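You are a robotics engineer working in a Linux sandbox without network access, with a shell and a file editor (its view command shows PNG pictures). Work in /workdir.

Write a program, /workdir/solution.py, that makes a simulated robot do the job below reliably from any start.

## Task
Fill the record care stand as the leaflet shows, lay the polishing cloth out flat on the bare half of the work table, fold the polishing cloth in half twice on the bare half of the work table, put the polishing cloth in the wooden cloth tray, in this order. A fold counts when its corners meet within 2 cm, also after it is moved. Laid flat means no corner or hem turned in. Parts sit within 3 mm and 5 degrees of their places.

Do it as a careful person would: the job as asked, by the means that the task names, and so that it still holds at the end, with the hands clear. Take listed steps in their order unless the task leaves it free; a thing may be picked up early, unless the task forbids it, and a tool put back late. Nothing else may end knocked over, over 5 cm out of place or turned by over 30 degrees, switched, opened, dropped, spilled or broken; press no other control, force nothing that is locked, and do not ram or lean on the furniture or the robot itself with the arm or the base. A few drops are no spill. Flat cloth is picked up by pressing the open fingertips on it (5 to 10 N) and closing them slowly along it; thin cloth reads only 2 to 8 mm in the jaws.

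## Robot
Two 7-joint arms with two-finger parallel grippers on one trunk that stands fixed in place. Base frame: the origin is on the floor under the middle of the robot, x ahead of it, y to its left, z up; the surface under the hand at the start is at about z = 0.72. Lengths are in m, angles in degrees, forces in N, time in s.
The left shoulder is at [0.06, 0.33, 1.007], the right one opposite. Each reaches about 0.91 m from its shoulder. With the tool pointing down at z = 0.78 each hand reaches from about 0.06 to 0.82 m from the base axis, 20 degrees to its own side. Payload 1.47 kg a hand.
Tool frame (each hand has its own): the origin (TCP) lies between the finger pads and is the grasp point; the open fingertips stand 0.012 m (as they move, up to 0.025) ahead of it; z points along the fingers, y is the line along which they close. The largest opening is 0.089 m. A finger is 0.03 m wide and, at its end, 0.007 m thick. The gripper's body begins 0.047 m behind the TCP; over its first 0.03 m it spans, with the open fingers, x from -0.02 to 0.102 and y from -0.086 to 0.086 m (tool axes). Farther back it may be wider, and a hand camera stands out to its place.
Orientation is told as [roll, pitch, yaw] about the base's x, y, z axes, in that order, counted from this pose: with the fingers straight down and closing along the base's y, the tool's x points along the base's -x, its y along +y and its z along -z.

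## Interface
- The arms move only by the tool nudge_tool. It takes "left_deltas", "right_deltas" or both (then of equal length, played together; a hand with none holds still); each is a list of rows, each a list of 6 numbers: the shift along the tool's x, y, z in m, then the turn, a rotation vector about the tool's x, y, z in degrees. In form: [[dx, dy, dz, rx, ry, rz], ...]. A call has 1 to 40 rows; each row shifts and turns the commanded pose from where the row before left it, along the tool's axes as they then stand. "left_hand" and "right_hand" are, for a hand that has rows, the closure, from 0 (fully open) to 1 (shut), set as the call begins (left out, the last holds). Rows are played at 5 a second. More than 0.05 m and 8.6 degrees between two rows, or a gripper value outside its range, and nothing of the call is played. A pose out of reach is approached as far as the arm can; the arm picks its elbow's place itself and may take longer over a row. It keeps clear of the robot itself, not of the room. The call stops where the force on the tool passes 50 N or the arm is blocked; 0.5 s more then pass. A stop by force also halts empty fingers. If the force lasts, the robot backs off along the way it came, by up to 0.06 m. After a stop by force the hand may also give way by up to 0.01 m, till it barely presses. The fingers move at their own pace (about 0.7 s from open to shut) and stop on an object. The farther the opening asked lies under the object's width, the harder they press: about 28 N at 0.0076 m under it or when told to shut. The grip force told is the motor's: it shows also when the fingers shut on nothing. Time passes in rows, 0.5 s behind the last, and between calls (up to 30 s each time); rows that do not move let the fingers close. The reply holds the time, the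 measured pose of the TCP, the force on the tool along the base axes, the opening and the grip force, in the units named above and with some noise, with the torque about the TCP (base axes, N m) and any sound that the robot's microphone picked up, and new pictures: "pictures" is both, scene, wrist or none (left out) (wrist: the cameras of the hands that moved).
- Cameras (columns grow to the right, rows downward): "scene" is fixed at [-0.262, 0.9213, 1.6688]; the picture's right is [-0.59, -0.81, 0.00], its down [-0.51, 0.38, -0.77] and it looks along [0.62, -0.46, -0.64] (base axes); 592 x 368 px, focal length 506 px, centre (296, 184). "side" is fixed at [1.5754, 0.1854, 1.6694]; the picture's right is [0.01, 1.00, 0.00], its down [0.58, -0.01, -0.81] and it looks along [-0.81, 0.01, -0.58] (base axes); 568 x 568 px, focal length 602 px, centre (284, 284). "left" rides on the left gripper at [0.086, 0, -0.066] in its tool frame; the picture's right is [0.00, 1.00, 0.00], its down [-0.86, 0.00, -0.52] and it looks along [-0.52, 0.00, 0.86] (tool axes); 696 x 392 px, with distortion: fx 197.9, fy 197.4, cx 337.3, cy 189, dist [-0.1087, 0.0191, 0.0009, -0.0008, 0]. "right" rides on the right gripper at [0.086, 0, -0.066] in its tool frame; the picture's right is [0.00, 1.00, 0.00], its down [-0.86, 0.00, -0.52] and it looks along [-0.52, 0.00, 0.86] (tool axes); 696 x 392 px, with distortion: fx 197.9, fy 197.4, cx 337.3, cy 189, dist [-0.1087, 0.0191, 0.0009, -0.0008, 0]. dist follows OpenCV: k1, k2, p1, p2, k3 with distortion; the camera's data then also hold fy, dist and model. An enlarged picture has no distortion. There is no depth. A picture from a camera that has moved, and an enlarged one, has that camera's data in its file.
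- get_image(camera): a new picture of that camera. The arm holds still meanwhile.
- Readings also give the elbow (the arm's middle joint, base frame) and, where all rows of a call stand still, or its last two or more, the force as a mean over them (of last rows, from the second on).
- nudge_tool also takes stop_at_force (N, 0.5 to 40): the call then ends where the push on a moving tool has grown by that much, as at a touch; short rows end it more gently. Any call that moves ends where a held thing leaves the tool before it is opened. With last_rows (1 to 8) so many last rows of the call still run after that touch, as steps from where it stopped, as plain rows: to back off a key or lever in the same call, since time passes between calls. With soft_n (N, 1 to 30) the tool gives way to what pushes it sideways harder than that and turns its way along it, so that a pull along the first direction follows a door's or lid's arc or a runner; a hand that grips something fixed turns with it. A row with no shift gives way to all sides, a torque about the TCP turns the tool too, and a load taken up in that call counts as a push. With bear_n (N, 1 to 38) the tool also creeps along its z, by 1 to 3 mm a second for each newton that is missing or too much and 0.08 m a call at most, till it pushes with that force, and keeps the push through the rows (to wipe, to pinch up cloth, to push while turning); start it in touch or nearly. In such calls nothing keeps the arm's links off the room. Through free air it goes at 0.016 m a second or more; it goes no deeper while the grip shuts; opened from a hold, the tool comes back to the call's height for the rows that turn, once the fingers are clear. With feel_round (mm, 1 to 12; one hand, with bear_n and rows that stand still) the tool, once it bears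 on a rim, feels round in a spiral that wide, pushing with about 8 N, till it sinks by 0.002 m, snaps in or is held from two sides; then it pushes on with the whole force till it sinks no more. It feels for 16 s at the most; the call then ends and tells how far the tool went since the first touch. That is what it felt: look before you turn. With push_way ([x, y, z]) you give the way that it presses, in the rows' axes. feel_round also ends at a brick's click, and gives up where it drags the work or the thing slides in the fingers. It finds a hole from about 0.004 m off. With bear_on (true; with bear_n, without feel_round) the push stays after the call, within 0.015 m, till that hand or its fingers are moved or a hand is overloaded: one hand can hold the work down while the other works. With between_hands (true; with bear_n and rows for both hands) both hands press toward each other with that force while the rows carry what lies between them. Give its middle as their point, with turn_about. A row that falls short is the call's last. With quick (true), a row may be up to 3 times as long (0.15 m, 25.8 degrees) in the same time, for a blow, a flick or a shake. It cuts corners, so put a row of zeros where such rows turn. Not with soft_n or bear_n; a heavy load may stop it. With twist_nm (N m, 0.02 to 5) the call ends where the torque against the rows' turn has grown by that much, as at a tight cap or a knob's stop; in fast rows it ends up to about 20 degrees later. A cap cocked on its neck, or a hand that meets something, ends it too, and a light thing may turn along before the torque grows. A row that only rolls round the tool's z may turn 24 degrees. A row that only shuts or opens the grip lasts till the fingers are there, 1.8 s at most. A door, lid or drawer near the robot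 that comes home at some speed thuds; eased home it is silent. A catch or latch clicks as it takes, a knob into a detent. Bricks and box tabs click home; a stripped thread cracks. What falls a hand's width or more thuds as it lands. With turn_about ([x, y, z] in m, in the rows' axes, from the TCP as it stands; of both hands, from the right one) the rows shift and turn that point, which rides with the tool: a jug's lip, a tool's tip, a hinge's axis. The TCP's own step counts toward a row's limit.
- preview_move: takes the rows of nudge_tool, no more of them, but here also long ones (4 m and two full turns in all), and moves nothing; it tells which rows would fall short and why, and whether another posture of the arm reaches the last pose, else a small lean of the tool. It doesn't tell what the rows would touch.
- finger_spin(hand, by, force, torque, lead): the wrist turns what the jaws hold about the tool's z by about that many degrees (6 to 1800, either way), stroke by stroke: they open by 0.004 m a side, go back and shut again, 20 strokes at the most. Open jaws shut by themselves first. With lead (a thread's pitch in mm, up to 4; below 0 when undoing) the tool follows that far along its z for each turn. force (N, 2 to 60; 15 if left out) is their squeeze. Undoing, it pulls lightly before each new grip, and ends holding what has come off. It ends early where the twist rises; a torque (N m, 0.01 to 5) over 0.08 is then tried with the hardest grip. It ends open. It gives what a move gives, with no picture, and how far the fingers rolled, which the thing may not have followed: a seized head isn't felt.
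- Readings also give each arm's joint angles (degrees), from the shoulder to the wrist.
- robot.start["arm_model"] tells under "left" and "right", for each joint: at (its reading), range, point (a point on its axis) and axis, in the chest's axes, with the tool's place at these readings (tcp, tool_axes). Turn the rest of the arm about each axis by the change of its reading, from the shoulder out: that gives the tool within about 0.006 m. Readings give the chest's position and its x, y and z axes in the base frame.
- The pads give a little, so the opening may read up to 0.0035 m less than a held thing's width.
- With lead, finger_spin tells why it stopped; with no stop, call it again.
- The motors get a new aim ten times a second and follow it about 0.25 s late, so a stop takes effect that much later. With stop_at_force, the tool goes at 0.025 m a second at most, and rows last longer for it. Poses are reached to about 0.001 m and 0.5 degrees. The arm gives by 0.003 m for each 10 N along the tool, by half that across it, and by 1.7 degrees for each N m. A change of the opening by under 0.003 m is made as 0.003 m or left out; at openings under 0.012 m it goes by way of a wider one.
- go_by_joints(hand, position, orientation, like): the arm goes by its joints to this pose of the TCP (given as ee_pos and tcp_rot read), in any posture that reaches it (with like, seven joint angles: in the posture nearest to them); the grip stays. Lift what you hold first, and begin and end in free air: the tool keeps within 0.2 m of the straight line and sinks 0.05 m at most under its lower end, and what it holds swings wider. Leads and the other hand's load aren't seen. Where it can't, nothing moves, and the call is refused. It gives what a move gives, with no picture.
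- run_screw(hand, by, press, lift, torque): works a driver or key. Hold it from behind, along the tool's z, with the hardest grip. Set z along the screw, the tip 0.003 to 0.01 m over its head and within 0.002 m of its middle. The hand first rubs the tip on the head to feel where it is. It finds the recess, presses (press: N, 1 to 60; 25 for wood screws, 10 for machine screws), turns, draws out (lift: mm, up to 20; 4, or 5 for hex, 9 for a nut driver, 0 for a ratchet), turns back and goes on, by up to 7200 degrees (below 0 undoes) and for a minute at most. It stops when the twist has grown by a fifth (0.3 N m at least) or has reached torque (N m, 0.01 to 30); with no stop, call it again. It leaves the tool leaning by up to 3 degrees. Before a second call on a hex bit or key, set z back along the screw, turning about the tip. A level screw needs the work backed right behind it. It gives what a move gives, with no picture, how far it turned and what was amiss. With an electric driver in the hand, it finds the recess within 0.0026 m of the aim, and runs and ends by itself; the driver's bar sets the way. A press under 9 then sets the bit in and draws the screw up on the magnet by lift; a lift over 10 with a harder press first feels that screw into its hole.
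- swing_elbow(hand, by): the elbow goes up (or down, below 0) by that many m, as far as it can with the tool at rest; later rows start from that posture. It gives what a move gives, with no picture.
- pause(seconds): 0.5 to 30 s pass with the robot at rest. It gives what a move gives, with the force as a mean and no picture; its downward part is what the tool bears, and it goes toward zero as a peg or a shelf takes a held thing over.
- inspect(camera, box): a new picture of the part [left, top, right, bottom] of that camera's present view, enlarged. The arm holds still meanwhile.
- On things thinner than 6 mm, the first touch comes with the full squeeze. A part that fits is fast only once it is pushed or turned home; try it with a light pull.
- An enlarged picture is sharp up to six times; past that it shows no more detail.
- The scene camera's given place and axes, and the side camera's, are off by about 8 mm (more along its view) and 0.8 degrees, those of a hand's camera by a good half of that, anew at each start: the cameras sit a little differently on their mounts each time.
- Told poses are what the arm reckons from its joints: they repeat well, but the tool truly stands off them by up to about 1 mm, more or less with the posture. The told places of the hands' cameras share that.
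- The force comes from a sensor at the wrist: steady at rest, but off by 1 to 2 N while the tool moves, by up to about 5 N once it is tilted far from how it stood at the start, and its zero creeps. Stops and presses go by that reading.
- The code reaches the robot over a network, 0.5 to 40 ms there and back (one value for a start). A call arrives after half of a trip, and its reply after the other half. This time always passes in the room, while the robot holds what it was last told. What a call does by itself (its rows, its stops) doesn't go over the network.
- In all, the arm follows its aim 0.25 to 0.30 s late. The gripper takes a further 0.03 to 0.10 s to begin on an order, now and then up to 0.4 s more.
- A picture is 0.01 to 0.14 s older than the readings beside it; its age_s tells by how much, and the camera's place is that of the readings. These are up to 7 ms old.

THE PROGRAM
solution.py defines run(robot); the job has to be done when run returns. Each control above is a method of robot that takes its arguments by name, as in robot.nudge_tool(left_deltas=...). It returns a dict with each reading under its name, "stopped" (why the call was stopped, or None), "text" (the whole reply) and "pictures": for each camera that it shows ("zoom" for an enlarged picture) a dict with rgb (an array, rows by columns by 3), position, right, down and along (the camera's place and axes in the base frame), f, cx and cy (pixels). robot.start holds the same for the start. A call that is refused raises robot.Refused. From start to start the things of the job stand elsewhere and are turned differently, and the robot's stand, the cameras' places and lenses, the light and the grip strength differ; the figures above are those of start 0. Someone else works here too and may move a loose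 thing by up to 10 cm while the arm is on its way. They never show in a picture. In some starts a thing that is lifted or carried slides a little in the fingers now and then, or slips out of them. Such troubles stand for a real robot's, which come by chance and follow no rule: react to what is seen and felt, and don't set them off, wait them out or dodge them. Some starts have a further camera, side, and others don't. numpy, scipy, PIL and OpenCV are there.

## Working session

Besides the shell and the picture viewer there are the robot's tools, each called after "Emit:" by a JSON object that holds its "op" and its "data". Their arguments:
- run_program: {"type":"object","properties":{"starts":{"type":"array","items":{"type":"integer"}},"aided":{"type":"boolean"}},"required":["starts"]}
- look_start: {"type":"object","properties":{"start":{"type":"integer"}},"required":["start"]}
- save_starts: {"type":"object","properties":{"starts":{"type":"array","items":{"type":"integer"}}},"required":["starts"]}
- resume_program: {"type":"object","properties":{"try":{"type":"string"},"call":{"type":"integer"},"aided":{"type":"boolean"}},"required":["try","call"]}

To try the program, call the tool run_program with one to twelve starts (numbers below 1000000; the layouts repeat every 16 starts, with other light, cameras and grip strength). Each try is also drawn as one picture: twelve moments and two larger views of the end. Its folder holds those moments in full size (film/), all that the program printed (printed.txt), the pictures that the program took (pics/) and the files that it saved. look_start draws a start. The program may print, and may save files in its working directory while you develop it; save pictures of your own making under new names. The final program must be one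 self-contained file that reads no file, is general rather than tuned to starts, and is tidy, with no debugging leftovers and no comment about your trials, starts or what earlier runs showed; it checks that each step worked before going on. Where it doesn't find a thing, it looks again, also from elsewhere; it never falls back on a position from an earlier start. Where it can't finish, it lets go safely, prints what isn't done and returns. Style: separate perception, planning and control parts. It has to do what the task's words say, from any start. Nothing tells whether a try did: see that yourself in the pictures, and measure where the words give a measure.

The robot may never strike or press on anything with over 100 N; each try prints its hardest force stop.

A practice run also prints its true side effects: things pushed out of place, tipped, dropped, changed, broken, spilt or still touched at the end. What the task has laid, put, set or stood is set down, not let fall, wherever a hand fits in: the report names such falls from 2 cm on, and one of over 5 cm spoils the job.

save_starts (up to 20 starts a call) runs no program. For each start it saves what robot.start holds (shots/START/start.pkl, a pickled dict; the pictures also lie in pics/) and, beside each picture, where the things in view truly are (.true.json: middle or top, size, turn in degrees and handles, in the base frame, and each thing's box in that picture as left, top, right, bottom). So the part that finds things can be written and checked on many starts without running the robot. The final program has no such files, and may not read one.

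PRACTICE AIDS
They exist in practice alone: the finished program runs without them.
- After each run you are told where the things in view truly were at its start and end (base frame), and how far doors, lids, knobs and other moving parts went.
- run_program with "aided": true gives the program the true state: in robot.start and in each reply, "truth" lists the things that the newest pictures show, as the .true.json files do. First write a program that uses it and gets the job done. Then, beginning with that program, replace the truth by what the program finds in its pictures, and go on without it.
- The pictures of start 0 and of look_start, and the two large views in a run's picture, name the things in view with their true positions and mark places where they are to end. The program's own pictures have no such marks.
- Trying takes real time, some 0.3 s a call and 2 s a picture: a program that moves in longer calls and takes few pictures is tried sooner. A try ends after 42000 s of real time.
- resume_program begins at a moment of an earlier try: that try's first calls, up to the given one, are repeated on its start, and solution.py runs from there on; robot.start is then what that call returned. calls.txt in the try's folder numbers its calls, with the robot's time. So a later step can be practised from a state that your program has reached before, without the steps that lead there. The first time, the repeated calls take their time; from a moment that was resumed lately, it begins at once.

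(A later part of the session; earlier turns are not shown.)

View /workdir/v/a.png

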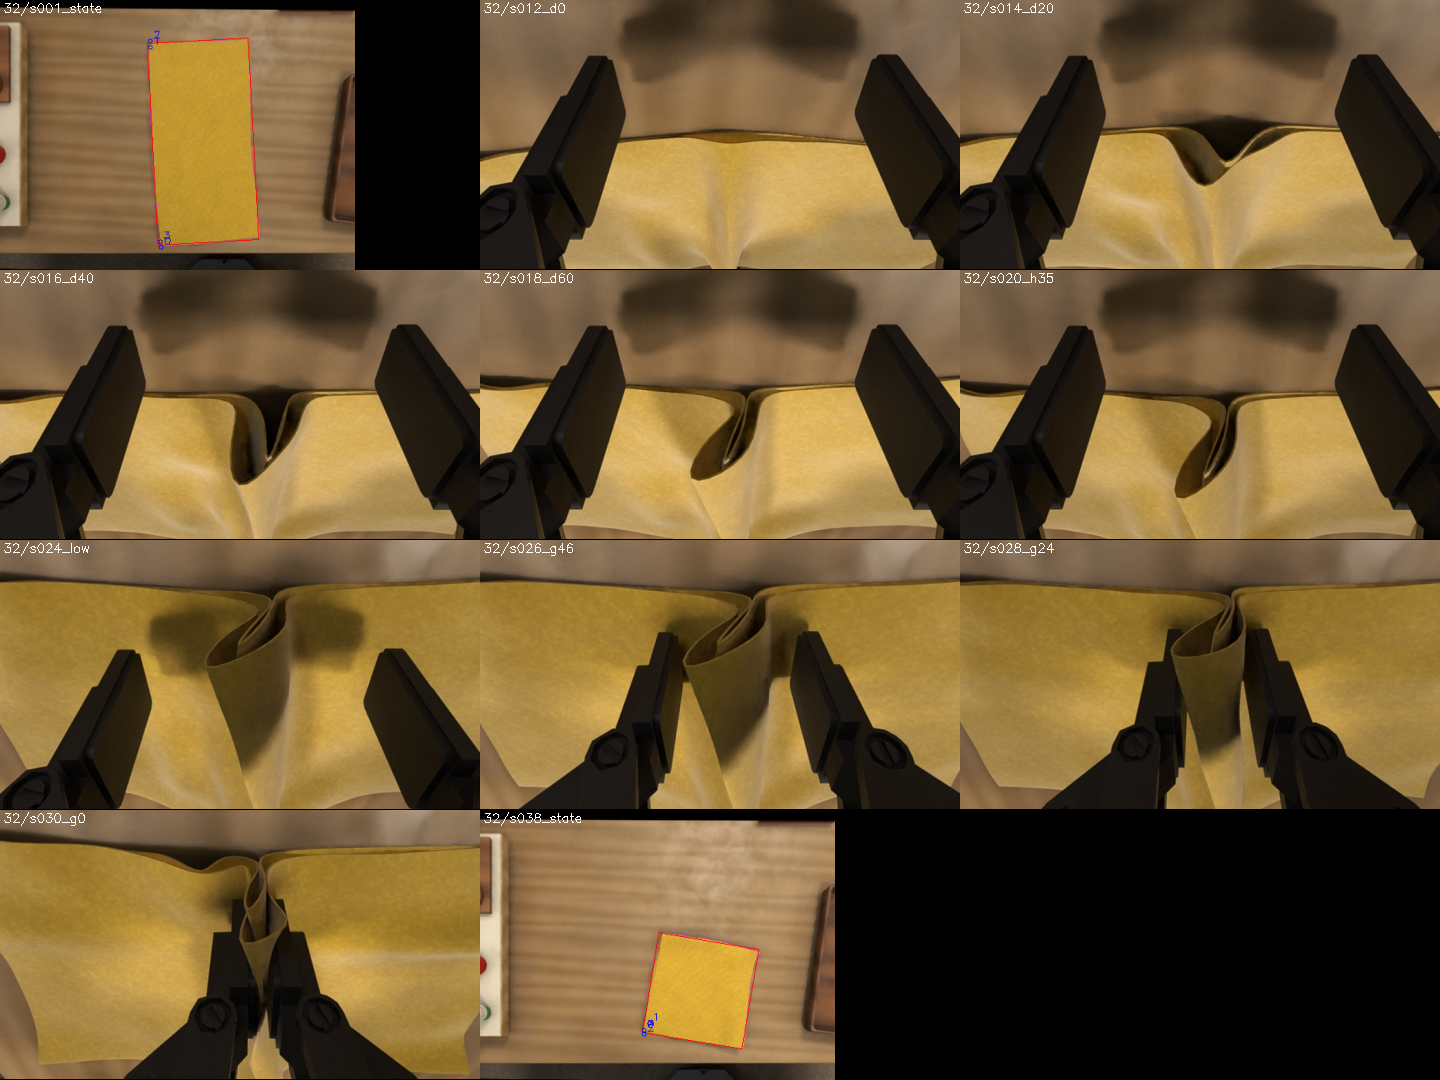

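```bash
cd /workdir && ls && wc -l src/*.py && cat e3.py
```

```text
__pycache__
al.py
build.py
cache
cal_test.py
col.py
colstat.py
dbg.py
dev.py
dims.json
dims.py
e1.py
e2.py
e3.py
e_flat.py
ed.py
f2.py
f3.py
f4.py
f5.py
f6.py
fl.py
jw.py
kin.py
last.py
lg.sh
lib.py
ll.sh
lq.sh
mock.py
mock2.py
mont.py
mv.py
oc.py
ortho.py
p1.py
p2.py
p3.py
p4.py
p5.py
pick.py
pics
pk.py
runs
sd.py
sd2.py
sd3.py
sd4.py
sh.py
shots
show.py
sm.py
solution.py
solution_090.py
sq.py
src
src_090
src_093
src_094
src_ctx10
src_ctx11
src_ctx12
src_ctx13
src_ctx14
src_ctx8
st.sh
start0
summ.py
t.py
t1.py
t2.py
t3.py
t4.py
t5.py
t6.py
t7.py
t8.py
v
xf.py
xp.py
xq.py
    16 src/a_head.py
   204 src/b_geometry.py
   122 src/b_things.py
   334 src/c_edges.py
   174 src/d_cloth.py
   129 src/e_plan.py
   258 src/f_cloth.py
   113 src/g_control.py
   303 src/h_stand.py
   639 src/i_cloth.py
    23 src/z_run.py
  2315 total
def profile(rig, b, name, out=0.07):
    """left camera from beyond the hems, low"""
    snap(rig, 'left', rig.pose('left').world([[x, y, z] for x in (-0.10, 0.0) for y in (-0.075, 0.075) for z in (0.0, 0.06)]), name)
    log('  PIC', name, 'tipR', b.tip('right') * 1000, 'tipL', b.tip('left') * 1000); tc()
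def wide(rig, name, side='left'):
    snap(rig, side, rig.pose(side).world([[x, y, z] for x in (-0.03, 0.03) for y in (-0.06, 0.06) for z in (-0.015, 0.07)]), name); tc()
def finish_fold(c, step):
    b = c.bench
    span, middle, lane = c.span() - 0.001, at_height(c.midway(), 0), -0.095 * LEFTWARD
    c.carry_both([middle + UP * 0.06, middle + UP * 0.15, lane + [-0.04, 0, 0.15]], span, 0.15, CLOSE, step)
    c.carry_both(lane + [[-0.04, 0, 0.05], [0.0, 0, 0.025], [0.05, 0, 0.008], [0.15, 0, 0.004]], span, 0.12, CLOSE, step)
    b.open(BOTH, 0.018); c.folds, c.crease = 2, 0.0
    c.carry_both([c.midway() + UP * 0.06], span, 0.15, CLOSE)
    c.carry_both([c.midway() + UP * 0.04], 0.28, 0.2, CLOSE)
    o = c.observe(); c.report(o)
def begin(c):
    b, rig = c.bench, c.rig
    c.folds, c.crease = 1, -90.0
    o = Outline([rig.look("left", b.frame.world(BENCH_MIDDLE + [[x, y, 0] for x in (-0.21, 0.2) for y in (-0.27, 0.27)]))], b.frame, BENCH_MIDDLE + UP * 0.004)
    c.report(o); strip = fit_oblong(o, SIZES[1], -90.0)
    line = b.frame.carrying(strip).carrying(Pose(np.zeros(3), about_up(90)))
    b.hover({"left": close_pinch("left", line, 0.12, 0.085).shifted(UP * 0.016), "right": close_pinch("right", line, -0.07, CREASE_OPENING)}, CREASE_OPENING)
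    b.gather(['right'], CREASE_OPENING, 15); c.peek('ridge')
    return line
def run(robot):
    rig = Rig(robot); b = dev_bench(rig, False); c = ClothWork(rig, b)
    line = begin(c)
    def both(drag, lift, place=0.12, up=0.012, gap=0.085, speed=0.05):
        b.move({"right": [close_pinch("right", line, -0.07 - drag, 0.0).shifted(UP * lift)], "left": [close_pinch("left", line, place - drag, gap).shifted(UP * up)]}, speed, {"left": gap}, rest=1)
    both(0, 0.02); profile(rig, b, 'd0')
    for d in (0.02, 0.04, 0.06):
        both(d, 0.02); profile(rig, b, 'd%d' % (d * 1000))
    both(0.06, 0.035); profile(rig, b, 'h35')
    both(0.06, 0.035, 0.12, 0.03); both(0.06, 0.035, 0.05, 0.03)
    b.move({"left": [close_pinch("left", line, 0.05 - 0.06, 0.0).shifted(UP * 0.004)]}, 0.05, rest=1); wide(rig, 'low')
    for g in (0.046, 0.024, 0.0):
        rig.hold(['left'], 2, g); wide(rig, 'g%d' % (g * 1000))
    b.holding.add('left'); c.peek('squeezed')
    finish_fold(c, 0.02)
```

```bash
cd /workdir && cat src/i_cloth.py
```

```text
# ======================================================================================
# The job, steps 2 to 4: the cloth
# ======================================================================================

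BENCH_LOOKS = (([0.07, 0.0, 0.42], 0), ([0.20, 0.10, 0.33], 25), ([0.03, 0.14, 0.44], 10))
BENCH_MIDDLE = np.array([0.18, 0.0, 0.0])
BOTH = ("left", "right")
MOST_SPREADS = 3
ROUNDS = 90
PATIENCE = 1800


class Bench:
    """The bare strip of table between the board and the tray, and the hands' moves over it. Places are given
    in its frame: from the middle of its near edge, x into the table, y to the left, z up from the top."""

    def __init__(self, rig, board):
        self.rig = rig
        self.board = board
        self.frame = Pose(at_height(board.world([-0.2, -0.33, 0]), TABLE_Z), board.axes)
        self.tray = None
        self.width = 0.0
        self.holding = set()
        self.free_torques = {}

    def survey(self):
        """Finds the table's edge and the tray, and centres the frame between the tray and the board."""
        for eye, yaw in BENCH_LOOKS:
            self.bring_camera(eye, [0.12, 0, 0], yaw)
            view = self.rig.look("left", self.frame.world([[x, y, 0] for x in (-0.08, 0.3) for y in (-0.5, 0.25)]))
            edge = find_table_edge(view, self.board)
            self.tray = edge and find_tray(view, edge)
            if self.tray:
                right, left = edge.local(self.tray.skin(0.05))[:, 1].max(), edge.local(self.board.skin(0.05))[:, 1].min()
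                self.frame, self.width = edge.carrying(Pose([0, (left + right) / 2, 0])), left - right
                return
        raise Unfinished("the table's edge and the wooden cloth tray weren't found")

    def tray_lane(self):
        """The tray's middle, with x pointing from the bare strip into the tray."""
        tray = self.frame.relative(self.tray)
        return Pose(tray.at, about_up(wrapped(heading(tray.axes[:, 0]), 90) - 90))

    # ---- looking ----

    def bring_camera(self, eye, target, yaw):
        pose = look_pose("left", self.frame.world(eye), self.frame.world(target), heading(self.frame.axes[:, 0]) + yaw)
        self.travel({"left": pose} if self.holding else {"left": pose, "right": RESTING["right"]}, 0.18, {"left": 0.0})

    def view(self, look, middle):
        """A view of the table about a middle, from one of the BENCH_LOOKS or from part of the way toward that middle."""
        eye, yaw = BENCH_LOOKS[look]
        self.bring_camera(eye + 0.45 * middle * LEFTWARD, middle + AHEAD * 0.02, yaw)
        return self.rig.look("left", self.frame.world(middle + [[x, y, 0] for x in (-0.21, 0.2) for y in (-0.27, 0.27)]))

    def follow_tray(self):
        """Brings the tray's place up to date."""
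        view = self.rig.look("left", around(self.tray.at, 0.22))
        tray = fit_tray(view, self.tray) or find_tray(view, self.frame)
        if tray is None:
            self.survey()
        else:
            self.tray = tray

    def obstacles(self):
        """What a hand has to keep off besides the table: the board with its load, and a hand that holds the cloth."""
        return [Body(LADEN_BOARD, self.board.at, self.board.axes), *map(self.rig.hand, self.holding)]

    # ---- moving ----

    def move(self, paths, *pace, **options):
        """Moves hands as the rig does. A hand that has let go may still be stopped by the cloth leaving it; it then goes on."""
        stopped = self.rig.move(paths, *pace, **options)
        if stopped and any(f"({side} hand): the held thing left" in stopped for side in set(paths) - self.holding):
            stopped = self.rig.move(paths, *pace, **options)
        if stopped:
            raise Setback(stopped)

    def tip(self, side):
        return self.frame.local(fingertips(self.rig.pose(side), self.rig.gap(side)))

    def travel(self, goals, height, gaps=None):
        """Takes hands to their goals, with the TCP at least so high over the table on the way."""
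        paths = {}
        for side, goal in goals.items():
            ends = [within_reach(side, Pose(at_height(pose.at, max(pose.at[2], TABLE_Z + height)), pose.axes))
                    for pose in (self.rig.pose(side), goal)]
            paths[side] = [ends[0], *(within_reach(side, pose) for pose in between(side, *ends)), goal]
        longest = max(map(len, paths.values()))
        self.move({side: [path[round(k * (len(path) - 1) / (longest - 1))] for k in range(longest)] for side, path in paths.items()},
                  0.22, gaps, 1)

    def rest(self, *sides):
        self.travel({side: RESTING[side] for side in sides}, 0.2)

    def lead(self, tracks, speed, stance=None, **options):
        """Leads the fingertips of each hand along its track, in a stance or else with the yaw that it has."""
        def axes(side, point):
            return self.frame.axes @ tool_axes(0, 0, stance[side]) if side in (stance or ()) else upright(side, self.rig.pose(side), point)

        return self.rig.move({side: [tip_pose(side, point, axes(side, point)) for point in self.frame.world(track)]
                              for side, track in tracks.items()}, speed, **options)

    def carry(self, tracks, speed, stance=None, **options):
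        """Leads hands that hold the cloth, and makes sure that they still do."""
        stopped = self.lead(tracks, speed, stance, **options)
        if stopped:
            raise Setback(stopped)
        self.check_hold()

    def check_hold(self):
        if any(self.rig.gap(side) < 0.00015 for side in self.holding):
            raise Setback("the fingers don't hold the cloth")

    def hover(self, poses, gap, clear=0.004, outline=None):
        """Brings the fingertips down to just over each hand's pose, making sure that the cloth still has its outline."""
        over = {side: pose.shifted(UP * 0.035) for side, pose in poses.items()}
        if len(poses) == 2:
            room = max(0.26 - apart(*(pose.at for pose in poses.values())), 0) / 2 * self.frame.axes[:, 1]
            over = {side: pose.shifted(SIDES[side] * room) for side, pose in over.items()}
        self.travel(over, 0.09, dict.fromkeys(poses, gap))
        if outline and outline.disagreement(self.rig.look(next(iter(poses)))) > 0.001:
            raise Setback("the cloth has been moved")
        self.move({side: [pose.shifted(UP * 0.03)] for side, pose in poses.items()}, 0.07, rest=0)
        self.lower(poses, clear)

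    def lower(self, poses, clear=0.004):
        """Lowers hands to just over their poses, and notes the torques that they feel in free air."""
        self.move({side: [pose.shifted(UP * clear)] for side, pose in poses.items()}, 0.07)
        self.free_torques.update({side: self.rig.torque(side) for side in poses})

    def touch(self, poses, gap, force, clear=0.004):
        """Brings the fingertips down at each hand's pose till they bear on the cloth."""
        self.hover(poses, gap, clear)
        self.bear(list(poses), force)

    def bear(self, sides, force):
        for _ in range(10):
            self.rig.hold(sides, 2, bear_n=force)
            if all(self.rig.force(side)[2] > 0.5 * force for side in sides):
                if any(self.tip(side)[2] > 0.03 for side in sides):
                    break
                return
        raise Setback("the fingertips don't bear on the cloth")

    def imbalance(self, side):
        """The torque by which one fingertip bears more than the other."""
        return (self.rig.torque(side) - self.free_torques[side])[0]

    def level(self, sides, force, gap=None):
        """Rolls hands that bear on the cloth so that both fingertips press alike, while the fingers go to the opening gap."""
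        rows = {side: [[0.0, 0.0, 0.0, float(np.clip(3.0 * self.imbalance(side), -0.7, 0.7)), 0.0, 0.0], [0.0] * 6, [0.0] * 6] for side in sides}
        self.rig.play(rows, None if gap is None else dict.fromkeys(sides, gap), bear_n=force)

    def bear_evenly(self, sides, force):
        self.bear(sides, force)
        for _ in range(3):
            if max(abs(self.imbalance(side)) / self.rig.gap(side) for side in sides) < 0.15 * force:
                break
            self.level(sides, force)

    def gather(self, sides, opening, force=PINCH_FORCE, last_force=None):
        """Presses the open fingertips on the cloth and shuts them along it, step by step.
        Easing to a small last_force lets lower layers drop out of the ridge."""
        self.holding.update(sides)
        self.bear_evenly(sides, force)
        for gap in np.arange(opening - 0.008, 0.02, -0.008):
            self.level(sides, force, gap)
        if last_force:
            self.rig.hold(sides, 2, bear_n=last_force)
        self.level(sides, last_force or force, 0.0)
        self.check_hold()

    def firm_up(self, side, force, squeeze):
        """Shuts the fingers anew on the ridge that they have raised, if they don't squeeze it so hard."""
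        for _ in range(2):
            if self.rig.grip(side) < squeeze:
                self.rig.hold([side], 1, bear_n=force)
            if self.rig.grip(side) >= squeeze:
                break
            for gap in (0.014, 0.0):
                self.rig.hold([side], 2, gap, bear_n=force)

    def pinch(self, poses, opening, clear=0.004, outline=None, force=PINCH_FORCE, last_force=None, squeeze=2):
        """Pinches the cloth up at each hand's pose and lifts it a little."""
        self.hover(poses, opening, clear, outline)
        self.gather(list(poses), opening, force, last_force)
        for side in poses:
            self.firm_up(side, last_force or force, squeeze)
        self.move({side: [self.rig.pose(side).shifted(UP * 0.025)] for side in poses}, 0.08, rest=0)
        self.check_hold()

    def open(self, sides, gap):
        self.rig.hold(sides, 2, gap)
        self.holding.difference_update(sides)

    def let_go(self, sides, gap=0.04, sweep=(0, 0, 0)):
        """Opens the fingers where they are, sweeps them aside and lifts them out of the cloth."""
        self.open(sides, gap)
        paths = {}
        for side in sides:
            pose = self.rig.pose(side)
            tip = fingertips(pose) + self.frame.axes @ sweep
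            paths[side] = [tip_pose(side, tip, pose.axes), tip_pose(side, tip + UP * 0.08, upright(side, pose, tip))]
        self.move(paths, 0.11, rest=0)

    def put_down(self):
        """Lays whatever the hands hold on the strip, and lets go of it there."""
        if self.holding:
            middle = np.mean([self.tip(side) for side in self.holding], axis=0)
            if middle[2] < 0.04 and middle[0] > 0.03 and abs(middle[1]) < 0.2:
                track = np.array([at_height(middle, 0.012)])
            else:
                track = np.array([at_height(middle, max(middle[2], 0.06)), [0.27, 0, 0.06], [0.27, 0, 0.025]])
            self.lead({side: track + at_height(self.tip(side) - middle, 0) for side in self.holding}, 0.12, rest=1)
            self.let_go(list(self.holding))

    def rest_free_hands(self):
        """Takes each hand that holds nothing to its resting place, by the joints if its arm is in a tight posture."""
        for side in sorted(set(BOTH) - self.holding, key=lambda side: -self.tip(side)[2]):
            try:
                self.rest(side)
            except Setback:
                pose = self.rig.pose(side)
                self.move({side: [within_reach(side, Pose(at_height(pose.at, RESTING[side].at[2]), pose.axes))]}, 0.15)
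                self.rig.take_posture(side, RESTING[side].at.tolist(), tool_yaw(RESTING[side].axes))

    def withdraw(self):
        """Lays down whatever the hands hold and takes them away, as far as that can be done."""
        for step in (self.rest_free_hands, self.put_down, self.rest_free_hands):
            with contextlib.suppress(Setback, self.rig.robot.Refused):
                step()

    def press(self, points):
        """Presses each hand's shut fingers on the cloth at its point."""
        self.touch({side: press_pose(side, self.frame, np.array(point)) for side, point in points.items()}, 0.0, 4)

    def slide(self, points):
        """Slides each hand that presses on the cloth to its point."""
        self.move({side: [press_pose(side, self.frame, np.array(point))] for side, point in points.items()}, 0.07, rest=1, bear_n=4)

    def lift_off(self, sides):
        self.move({side: [within_reach(side, self.rig.pose(side).shifted(UP * 0.08))] for side in sides}, 0.17, rest=0)

    def shift_cloth(self, start, goal):
        """Presses the left hand's open fingers on the cloth and slides and turns it from one pose to another.
        It leaves the table's edge first, and goes sideways last."""
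        turn = wrapped(heading(goal.axes[:, 0]) - heading(start.axes[:, 0]))
        shifts = (goal.at - start.at) * [[1, 0, 0], [1, 1, 0]] @ self.frame.axes.T
        pose = pinch_pose("left", self.frame.world(start.at), heading(self.frame.carrying(start).axes[:, 1]), 0.08, 175 - turn / 2)
        if pose is None:
            raise Setback("the cloth is out of reach")
        self.touch({"left": pose}, 0.08, 5)
        pose = self.rig.pose("left")
        path = [Pose(pose.at + shift, about_up(share * turn) @ pose.axes) for shift, share in zip(shifts, (0.4, 1.0))]
        self.rig.move({"left": path}, 0.07, rest=1, bear_n=5)
        self.lift_off(["left"])


class ClothWork:
    """Lays the cloth flat, folds it twice and puts it in the tray."""

    def __init__(self, rig, bench):
        self.rig = rig
        self.bench = bench
        self.folds = 0
        self.crease = 0.0
        self.is_put = False
        self.remedies = []
        self.setbacks = 0
        self.spreads = 0
        self.tail = -AHEAD

    def observe(self, looks=(0,), middle=BENCH_MIDDLE):
        views = [self.bench.view(look, middle) for look in looks]
        return Outline(views, self.bench.frame, middle + UP * (0.0015 + 0.0025 * self.folds))

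    def find_cloth(self):
        """The cloth's outline, on the bare strip or in the tray, from one place after another."""
        middles = [BENCH_MIDDLE, at_height(self.bench.tray_lane().at, TRAY_FLOOR)]
        for look in range(len(BENCH_LOOKS)):
            for middle in middles[::-1] if self.is_put else middles:
                outline = self.observe((look,), middle)
                if outline.area > 0.005:
                    return outline
        raise Unfinished("the polishing cloth isn't to be seen")

    def carry_both(self, track, span, speed, stance=None, step=0.0):
        """Leads both hands along a track, so far apart along the bench's y, and the right one higher by step."""
        self.bench.carry({"left": np.array(track) + [0, span / 2, 0], "right": np.array(track) + [0, -span / 2, step]},
                         speed, stance)

    def span(self):
        return apart(self.bench.tip("left"), self.bench.tip("right"))

    def midway(self):
        return (self.bench.tip("left") + self.bench.tip("right")) / 2

    # ---- laying flat ----
< truncated lines 300-371 >
...        return
        self.spread_by(grip)
        outline, held = self.observe_held(), bench.tip("right")
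        grip = None if open_hem(outline) else shoulder_grip(outline, held, range(10, 100)) or shoulder_grip(outline, held, range(-70, -10))
        self.note(outline, grip)
        if grip is not None:
            self.spread_by(grip)
        bench.let_go(["right"])

    def unfold(self, outline):
        """Begins anew with cloth that isn't folded neatly, from the free corner of its top layer."""
        self.tail = fit_oblong(outline, SIZES[self.folds], self.crease).axes @ (LEFTWARD - AHEAD)
        self.folds, self.is_put, self.remedies, self.spreads = 0, False, [], 1
        self.spread(outline, 0.013, force=8, last_force=3)

    def turn_over(self, pinches, stance):
        """Lifts the cloth by its near hem and lays it on its other face, combing it over the table's edge."""
        self.bench.pinch(pinches, CREASE_OPENING, force=8)
        self.carry_both([at_height(self.midway(), 0.06), [0.1, 0, 0.27], [-0.05, 0, 0.27], [-0.05, 0, 0.15], [0.04, 0, 0.06],
                         [0.27, 0, 0.025], [0.285, 0, 0.015]], self.span() - 0.002, 0.15, stance)
        self.bench.let_go(BOTH)

    def lift_by_near_hem(self, outline, pinches, stance):
        """Lifts the cloth by its near hem till it hangs free, and lays it down again."""
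        self.bench.pinch(pinches, CREASE_OPENING, force=8)
        self.peek('hem')
        self.carry_both([self.midway() + [0.01, 0, 0.03], [0.2, 0, 0.2], [0.27, 0, 0.275]], self.span() - 0.002, 0.15, stance)
        self.lay_down(outline, stance)

    def swing_round(self, outline, pinches):
        """Lifts the cloth by its right hem, swings that round to where the near hem was, and lays the cloth down again."""
        bench = self.bench
        bench.pinch({"left": pinches["left"]}, CREASE_OPENING, force=8)
        bench.move({"left": [leaning_back("left", self.rig.pose("left"), 25)]}, 0.1, rest=0)
        bench.pinch({"right": pinches["right"]}, CREASE_OPENING, force=8)
        self.peek('hem')
        span = self.span() - 0.002
        for turn, middle in ((60, [0.17, -0.08, 0.12]), (30, [0.18, -0.04, 0.22]), (0, [0.27, 0, 0.275])):
            bench.carry({side: [middle + sign * span / 2 * about_up(turn)[:, 1]] for side, sign in SIDES.items()},
                        0.17, {side: yaw + turn for side, yaw in NARROW.items()}, rest=0)
        self.lay_down(outline, NARROW)

    def lay_down(self, outline, stance):
        """Lays the hanging cloth down toward the robot till the hem in the hands hangs over the table's edge.
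        One hand after the other lets go and presses on the far part, and then both draw the hem back over the edge."""
        bench = self.bench
        span = self.stretch(stance) if self.span() < 0.25 else self.span()
        self.carry_both([[0.325, 0, 0.278]], span, 0.15, stance)
        self.carry_both([[0.32, 0, 0.256], [0.285, 0, 0.236], [0.245, 0, 0.22], [0.205, 0, 0.198], [0.08, 0, 0.078], [0.02, 0, 0.05],
                         [-0.022, 0, 0.046], [-0.02, 0, 0.02], [-0.014, 0, 0.008]], span, 0.12, stance)
        for side, sign in SIDES.items():
            bench.let_go([side], 0.03, [-0.012, 0, 0])
            bench.press({side: [0.14, sign * 0.13, 0]})
            if bench.holding and outline.later_share(self.rig.look(side), fingertips(self.rig.pose(side))) < 0.6:
                raise Setback("too little of the cloth lies on the table")
        bench.slide({side: [0.262, sign * 0.13, 0] for side, sign in SIDES.items()})
        bench.lift_off(BOTH)

    def pull_in(self, outline):
        """Slides cloth that hangs over the table's edge onto the table."""
        start = outline.centre + AHEAD * 0.04
        self.bench.press({"left": start})
        self.bench.slide({"left": [start[0] + np.clip(0.33 - outline.points[:, 0].max(), 0.02, 0.08), 0, 0]})
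        self.bench.lift_off(["left"])

    def smooth(self, outline, square):
        """Slides the near hem over the table's edge, which opens what is tucked under there. Then one hand after
        the other goes to a far corner, and both draw these corners apart and pull the cloth back by them."""
        bench, points = self.bench, square.local(outline.points)
        near = points[:, 0].min()
        slid = Pose([-0.055 - near, 0, 0])
        holds = {side: [near + 0.085, sign * 0.13, 0] for side, sign in SIDES.items()}
        bench.press({side: square.world(hold) for side, hold in holds.items()})
        bench.slide({side: slid.world(hold) for side, hold in holds.items()})
        corners = {side: slid.world(points[(points @ [1, sign, 0]).argmax()] - [0.012, sign * 0.002, 0]) for side, sign in SIDES.items()}
        for side in BOTH:
            bench.press({side: corners[side]})
        self.peek('corners')
        for pull in (0, 0.322 - max(corner[0] for corner in corners.values())):
            bench.slide({side: [corners[side][0] + pull, sign * (HALF + 0.001), 0] for side, sign in SIDES.items()})
        bench.lift_off(BOTH)

    def wipe(self, square, corner):
        """Holds the cloth down with one hand, and wipes outward over one of its CORNERS with the other."""
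        bench = self.bench
        side, other = BOTH if corner[1] > 0 else BOTH[::-1]
        start, end = (press_pose(side, bench.frame, square.world(corner * place)) for place in (HALF - 0.06, HALF + 0.012))
        bench.press({other: square.world([0, -0.14 * corner[1], 0])})
        bench.hover({side: start}, 0.0)
        bench.move({side: [end.shifted(UP * 0.003)]}, 0.05, rest=0)
        bench.lift_off(BOTH)

    def flatten(self, outline, square):
        """Applies the first suitable remedy for which the hands find a hold. Failing that, it spreads the cloth anew."""
        near, side = near_pinches(self.bench.frame, outline), side_pinches(self.bench.frame, outline)
        steps = {"pull": partial(self.pull_in, outline),
                 "smooth": partial(self.smooth, outline, square),
                 "wipe": partial(self.wipe, square, CORNERS[faults(outline, square).argmax()]),
                 "lift": near and partial(self.lift_by_near_hem, outline, *near),
                 "turn": near and partial(self.turn_over, *near),
                 "swing": side and partial(self.swing_round, outline, side)}
        remedy = next(filter(steps.get, suitable_remedies(outline, square, self.remedies)), None)
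        if remedy:
            self.remedies.append(remedy)
            steps[remedy]()
        elif self.spreads >= MOST_SPREADS:
            self.remedies, self.spreads = [], 0
            self.loosen(outline)
        else:
            self.remedies, self.spreads = [], self.spreads + 1
            self.spread(outline)

    # ---- folding ----

    def fold_first(self, outline, pinches):
        """Lifts the cloth by its middle line, so that it hangs in half, and combs it over the table's edge as it lays it down."""
        bench = self.bench
        bench.pinch(pinches, CREASE_OPENING, outline=outline)
        span = self.span() - 0.001
        self.carry_both([at_height(self.midway(), 0.06), at_height(self.midway(), 0.16), [-0.04, 0, 0.16]], span, 0.15, WIDE)
        self.carry_both([[-0.04, 0, 0.06], [0.0, 0, 0.03], [0.05, 0, 0.012], [0.16, 0, 0.005]], span, 0.12, WIDE)
        bench.open(BOTH, 0.018)
        self.folds, self.crease, self.remedies = 1, 0.0, []
        self.carry_both([[0.165, 0, 0.014], [0.183, 0, 0.012], [0.191, 0, 0.0015]], span, 0.06, WIDE)
        bench.lift_off(BOTH)

    def straighten(self, strip):
        """Draws the folded strip along by one end, which takes waves out of it."""
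        self.remedies.append("straighten")
        self.bench.press({"left": strip.world(LEFTWARD * (HALF - 0.04))})
        self.bench.slide({"left": strip.world(LEFTWARD * (HALF - 0.01))})
        self.bench.lift_off(["left"])

    def fold_second(self, outline, strip):
        """Folds the strip in the same way. The right hand pinches the first crease, which has both layers, and lifts it
        to a tent, so that the left hand can gather both layers beside the hems."""
        bench = self.bench
        line = bench.frame.carrying(strip).carrying(Pose(np.zeros(3), about_up(90)))
        ridge = close_pinch("right", line, -0.07, CREASE_OPENING)
        gathering = close_pinch("left", line.carrying(Pose(AHEAD * MOST_SKEW / 2)), 0.05, GATHER_OPENING)
        bench.hover({"left": gathering.shifted(UP * 0.016), "right": ridge}, CREASE_OPENING, outline=outline)
        bench.gather(["right"], CREASE_OPENING, 15)
        self.peek('ridge')
        ridge = self.rig.pose("right")
        for attempt, force in enumerate((PINCH_FORCE, 14, 14)):
            if attempt:
                self.rig.hold(["left"], 4, 0.08, bear_n=PINCH_FORCE)
                bench.holding.remove("left")
                bench.move({"right": [ridge.shifted(UP * 0.01)], "left": [gathering.shifted(UP * 0.03)]}, 0.06, rest=0)
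            bench.move({"right": [ridge.shifted(UP * 0.03)], "left": [gathering.shifted(UP * 0.03)]}, 0.06, {"left": GATHER_OPENING})
            self.peek('tent', outline, line)
            bench.lower({"left": gathering})
            bench.gather(["left"], GATHER_OPENING, force)
            length = outline.later_length(self.rig.look("left"), line.carrying(Pose(LEFTWARD * 0.05))) - self.rig.gap("left")
            self.peek('pinched', length)
            if length < GATHERED_LENGTH:
                break
        span, middle, lane = self.span() - 0.001, at_height(self.midway(), 0), -0.095 * LEFTWARD
        self.carry_both([middle + UP * 0.06, middle + UP * 0.15, lane + [-0.04, 0, 0.15]], span, 0.15, CLOSE, 0.0165)
        self.carry_both(lane + [[-0.04, 0, 0.05], [0.0, 0, 0.025], [0.05, 0, 0.008], [0.15, 0, 0.004]], span, 0.12, CLOSE, 0.0165)
        bench.open(BOTH, 0.018)
        self.folds, self.crease, self.remedies = 2, 0.0, []
        self.carry_both([self.midway() + UP * 0.06], span, 0.15, CLOSE)
        self.carry_both([self.midway() + UP * 0.04], 0.28, 0.2, CLOSE)

    def take_crease(self, outline, packet):
        """Takes the twice folded cloth with the right hand by the middle of its last crease."""
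        bench = self.bench
        bench.rest("left")
        bench.hover({"right": bench.frame.carrying(crease_pinch(packet))}, EDGE_OPENING, 0.005, outline)
        bench.bear(["right"], 5)
        bench.holding.add("right")
        for gap in (EDGE_OPENING - 0.012, 0.0):
            self.rig.hold(["right"], 2, gap, bear_n=5)
        self.peek('taken')
        if not 0.0013 < self.rig.gap("right") < 0.008:
            bench.let_go(["right"], EDGE_OPENING)
            raise Setback("the fingers haven't taken the crease")

    def settle(self, outline, packet):
        """Lifts the twice folded cloth by its last crease and draws it along, which brings its layers in line."""
        self.remedies.append("settle")
        self.take_crease(outline, packet)
        track = at_height(self.bench.tip("right"), 0) + [[0.0, 0, 0.03], [0.0, 0, 0.06], [0.05, 0, 0.05], [0.08, 0, 0.02], [0.09, 0, 0.008]]
        self.bench.carry({"right": track}, 0.08)
        self.bench.let_go(["right"], 0.024)

    def shift(self, pose, goal):
        self.bench.shift_cloth(pose, goal)
        self.crease = heading(goal.axes[:, 0])

    # ---- putting away ----

    def put_away(self, outline, packet):
        """Takes the folded cloth by its last crease and draws it over the rim into the tray."""
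        bench, tray = self.bench, self.bench.tray_lane()
        self.take_crease(outline, packet)
        rim, end, stance = -TRAY_ROOM / 2, HALF / 2 - 0.014, heading(tray.axes[:, 0]) - 90
        track = [[rim - 0.015, 0, 0.045], [rim + 0.03, 0, 0.045], [0, 0, 0.03], [end - 0.003, 0, 0.018], [end, 0, 0.012]]
        bench.carry({"right": [bench.tip("right") + 0.012 * packet.axes[:, 0] + UP * 0.025, *tray.world(track)]}, 0.08, {"right": stance})
        self.is_put = True
        bench.let_go(["right"], 0.024)

    # ---- the order of things ----

    def go_on_unfolded(self, outline):
        """Folds the cloth if it lies flat. The weave has a skew, and the slack that comes of it has to end up
        under the folded cloth, so cloth that is skewed to the left is swung round first."""
        square = fit_oblong(outline, SIZES[0])
        middle = paired_pinches(self.bench.frame, square, CLOTH_SIDE - 2 * SIDE_INSET, WIDE)
        side = skew(outline, square) > MOST_SKEW and self.remedies.count("swing") < 3 and side_pinches(self.bench.frame, outline)
        if not middle or faults(outline, square).max() > FLAT_WITHIN:
            self.flatten(outline, square)
        elif side:
            self.remedies.append("swing")
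            self.swing_round(outline, side)
        else:
            self.fold_first(outline, middle)

    def go_on_folded_once(self, outline):
        strip, goal = find_folded(outline, 1, self.crease), Pose([HALF + 0.018, -0.04, 0], about_up(-90))
        if strip is None and not self.remedies and abs(outline.area / CLOTH_SIDE ** 2 - 0.5) < 0.04:
            self.straighten(fit_oblong(outline, SIZES[1], self.crease))
        elif strip is None:
            self.unfold(outline)
        elif lies_at(strip, goal, 0.015, 4):
            self.fold_second(outline, strip)
        else:
            self.shift(strip, goal)

    def go_on_folded_twice(self, outline):
        packet = find_folded(outline, 2, self.crease)
        goal = self.bench.tray_lane().carrying(Pose([-(TRAY_ROOM + HALF) / 2 - 0.04, 0, 0]))
        if packet is None or self.is_put:
            self.unfold(outline)
        elif not self.remedies:
            self.settle(outline, packet)
        elif lies_at(packet, goal, 0.015, 6):
            self.put_away(outline, packet)
        else:
            self.shift(packet, goal)

    def take_next_step(self):
        """Looks how the cloth lies and takes the step that is due. Returns whether all is done."""
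        outline = self.find_cloth()
        self.report(outline)
        if self.folds == 2:
            self.bench.follow_tray()
            if lies_in_tray(outline, self.bench.tray_lane()):
                return True
        (self.go_on_unfolded, self.go_on_folded_once, self.go_on_folded_twice)[self.folds](outline)
        return False

    def finish(self):
        """Takes step after step. It gives up on cloth that isn't flat after PATIENCE seconds."""
        self.bench.survey()
        trouble, deadline = "the cloth doesn't come to lie as it should", self.rig.time + PATIENCE
        for _ in range(ROUNDS):
            if not self.folds and self.rig.time > deadline:
                break
            try:
                if self.take_next_step():
                    return
                self.setbacks = 0
            except Setback as setback:
                trouble = str(setback)
                self.setbacks += 1
                self.bench.withdraw()
        raise Unfinished(trouble)
```

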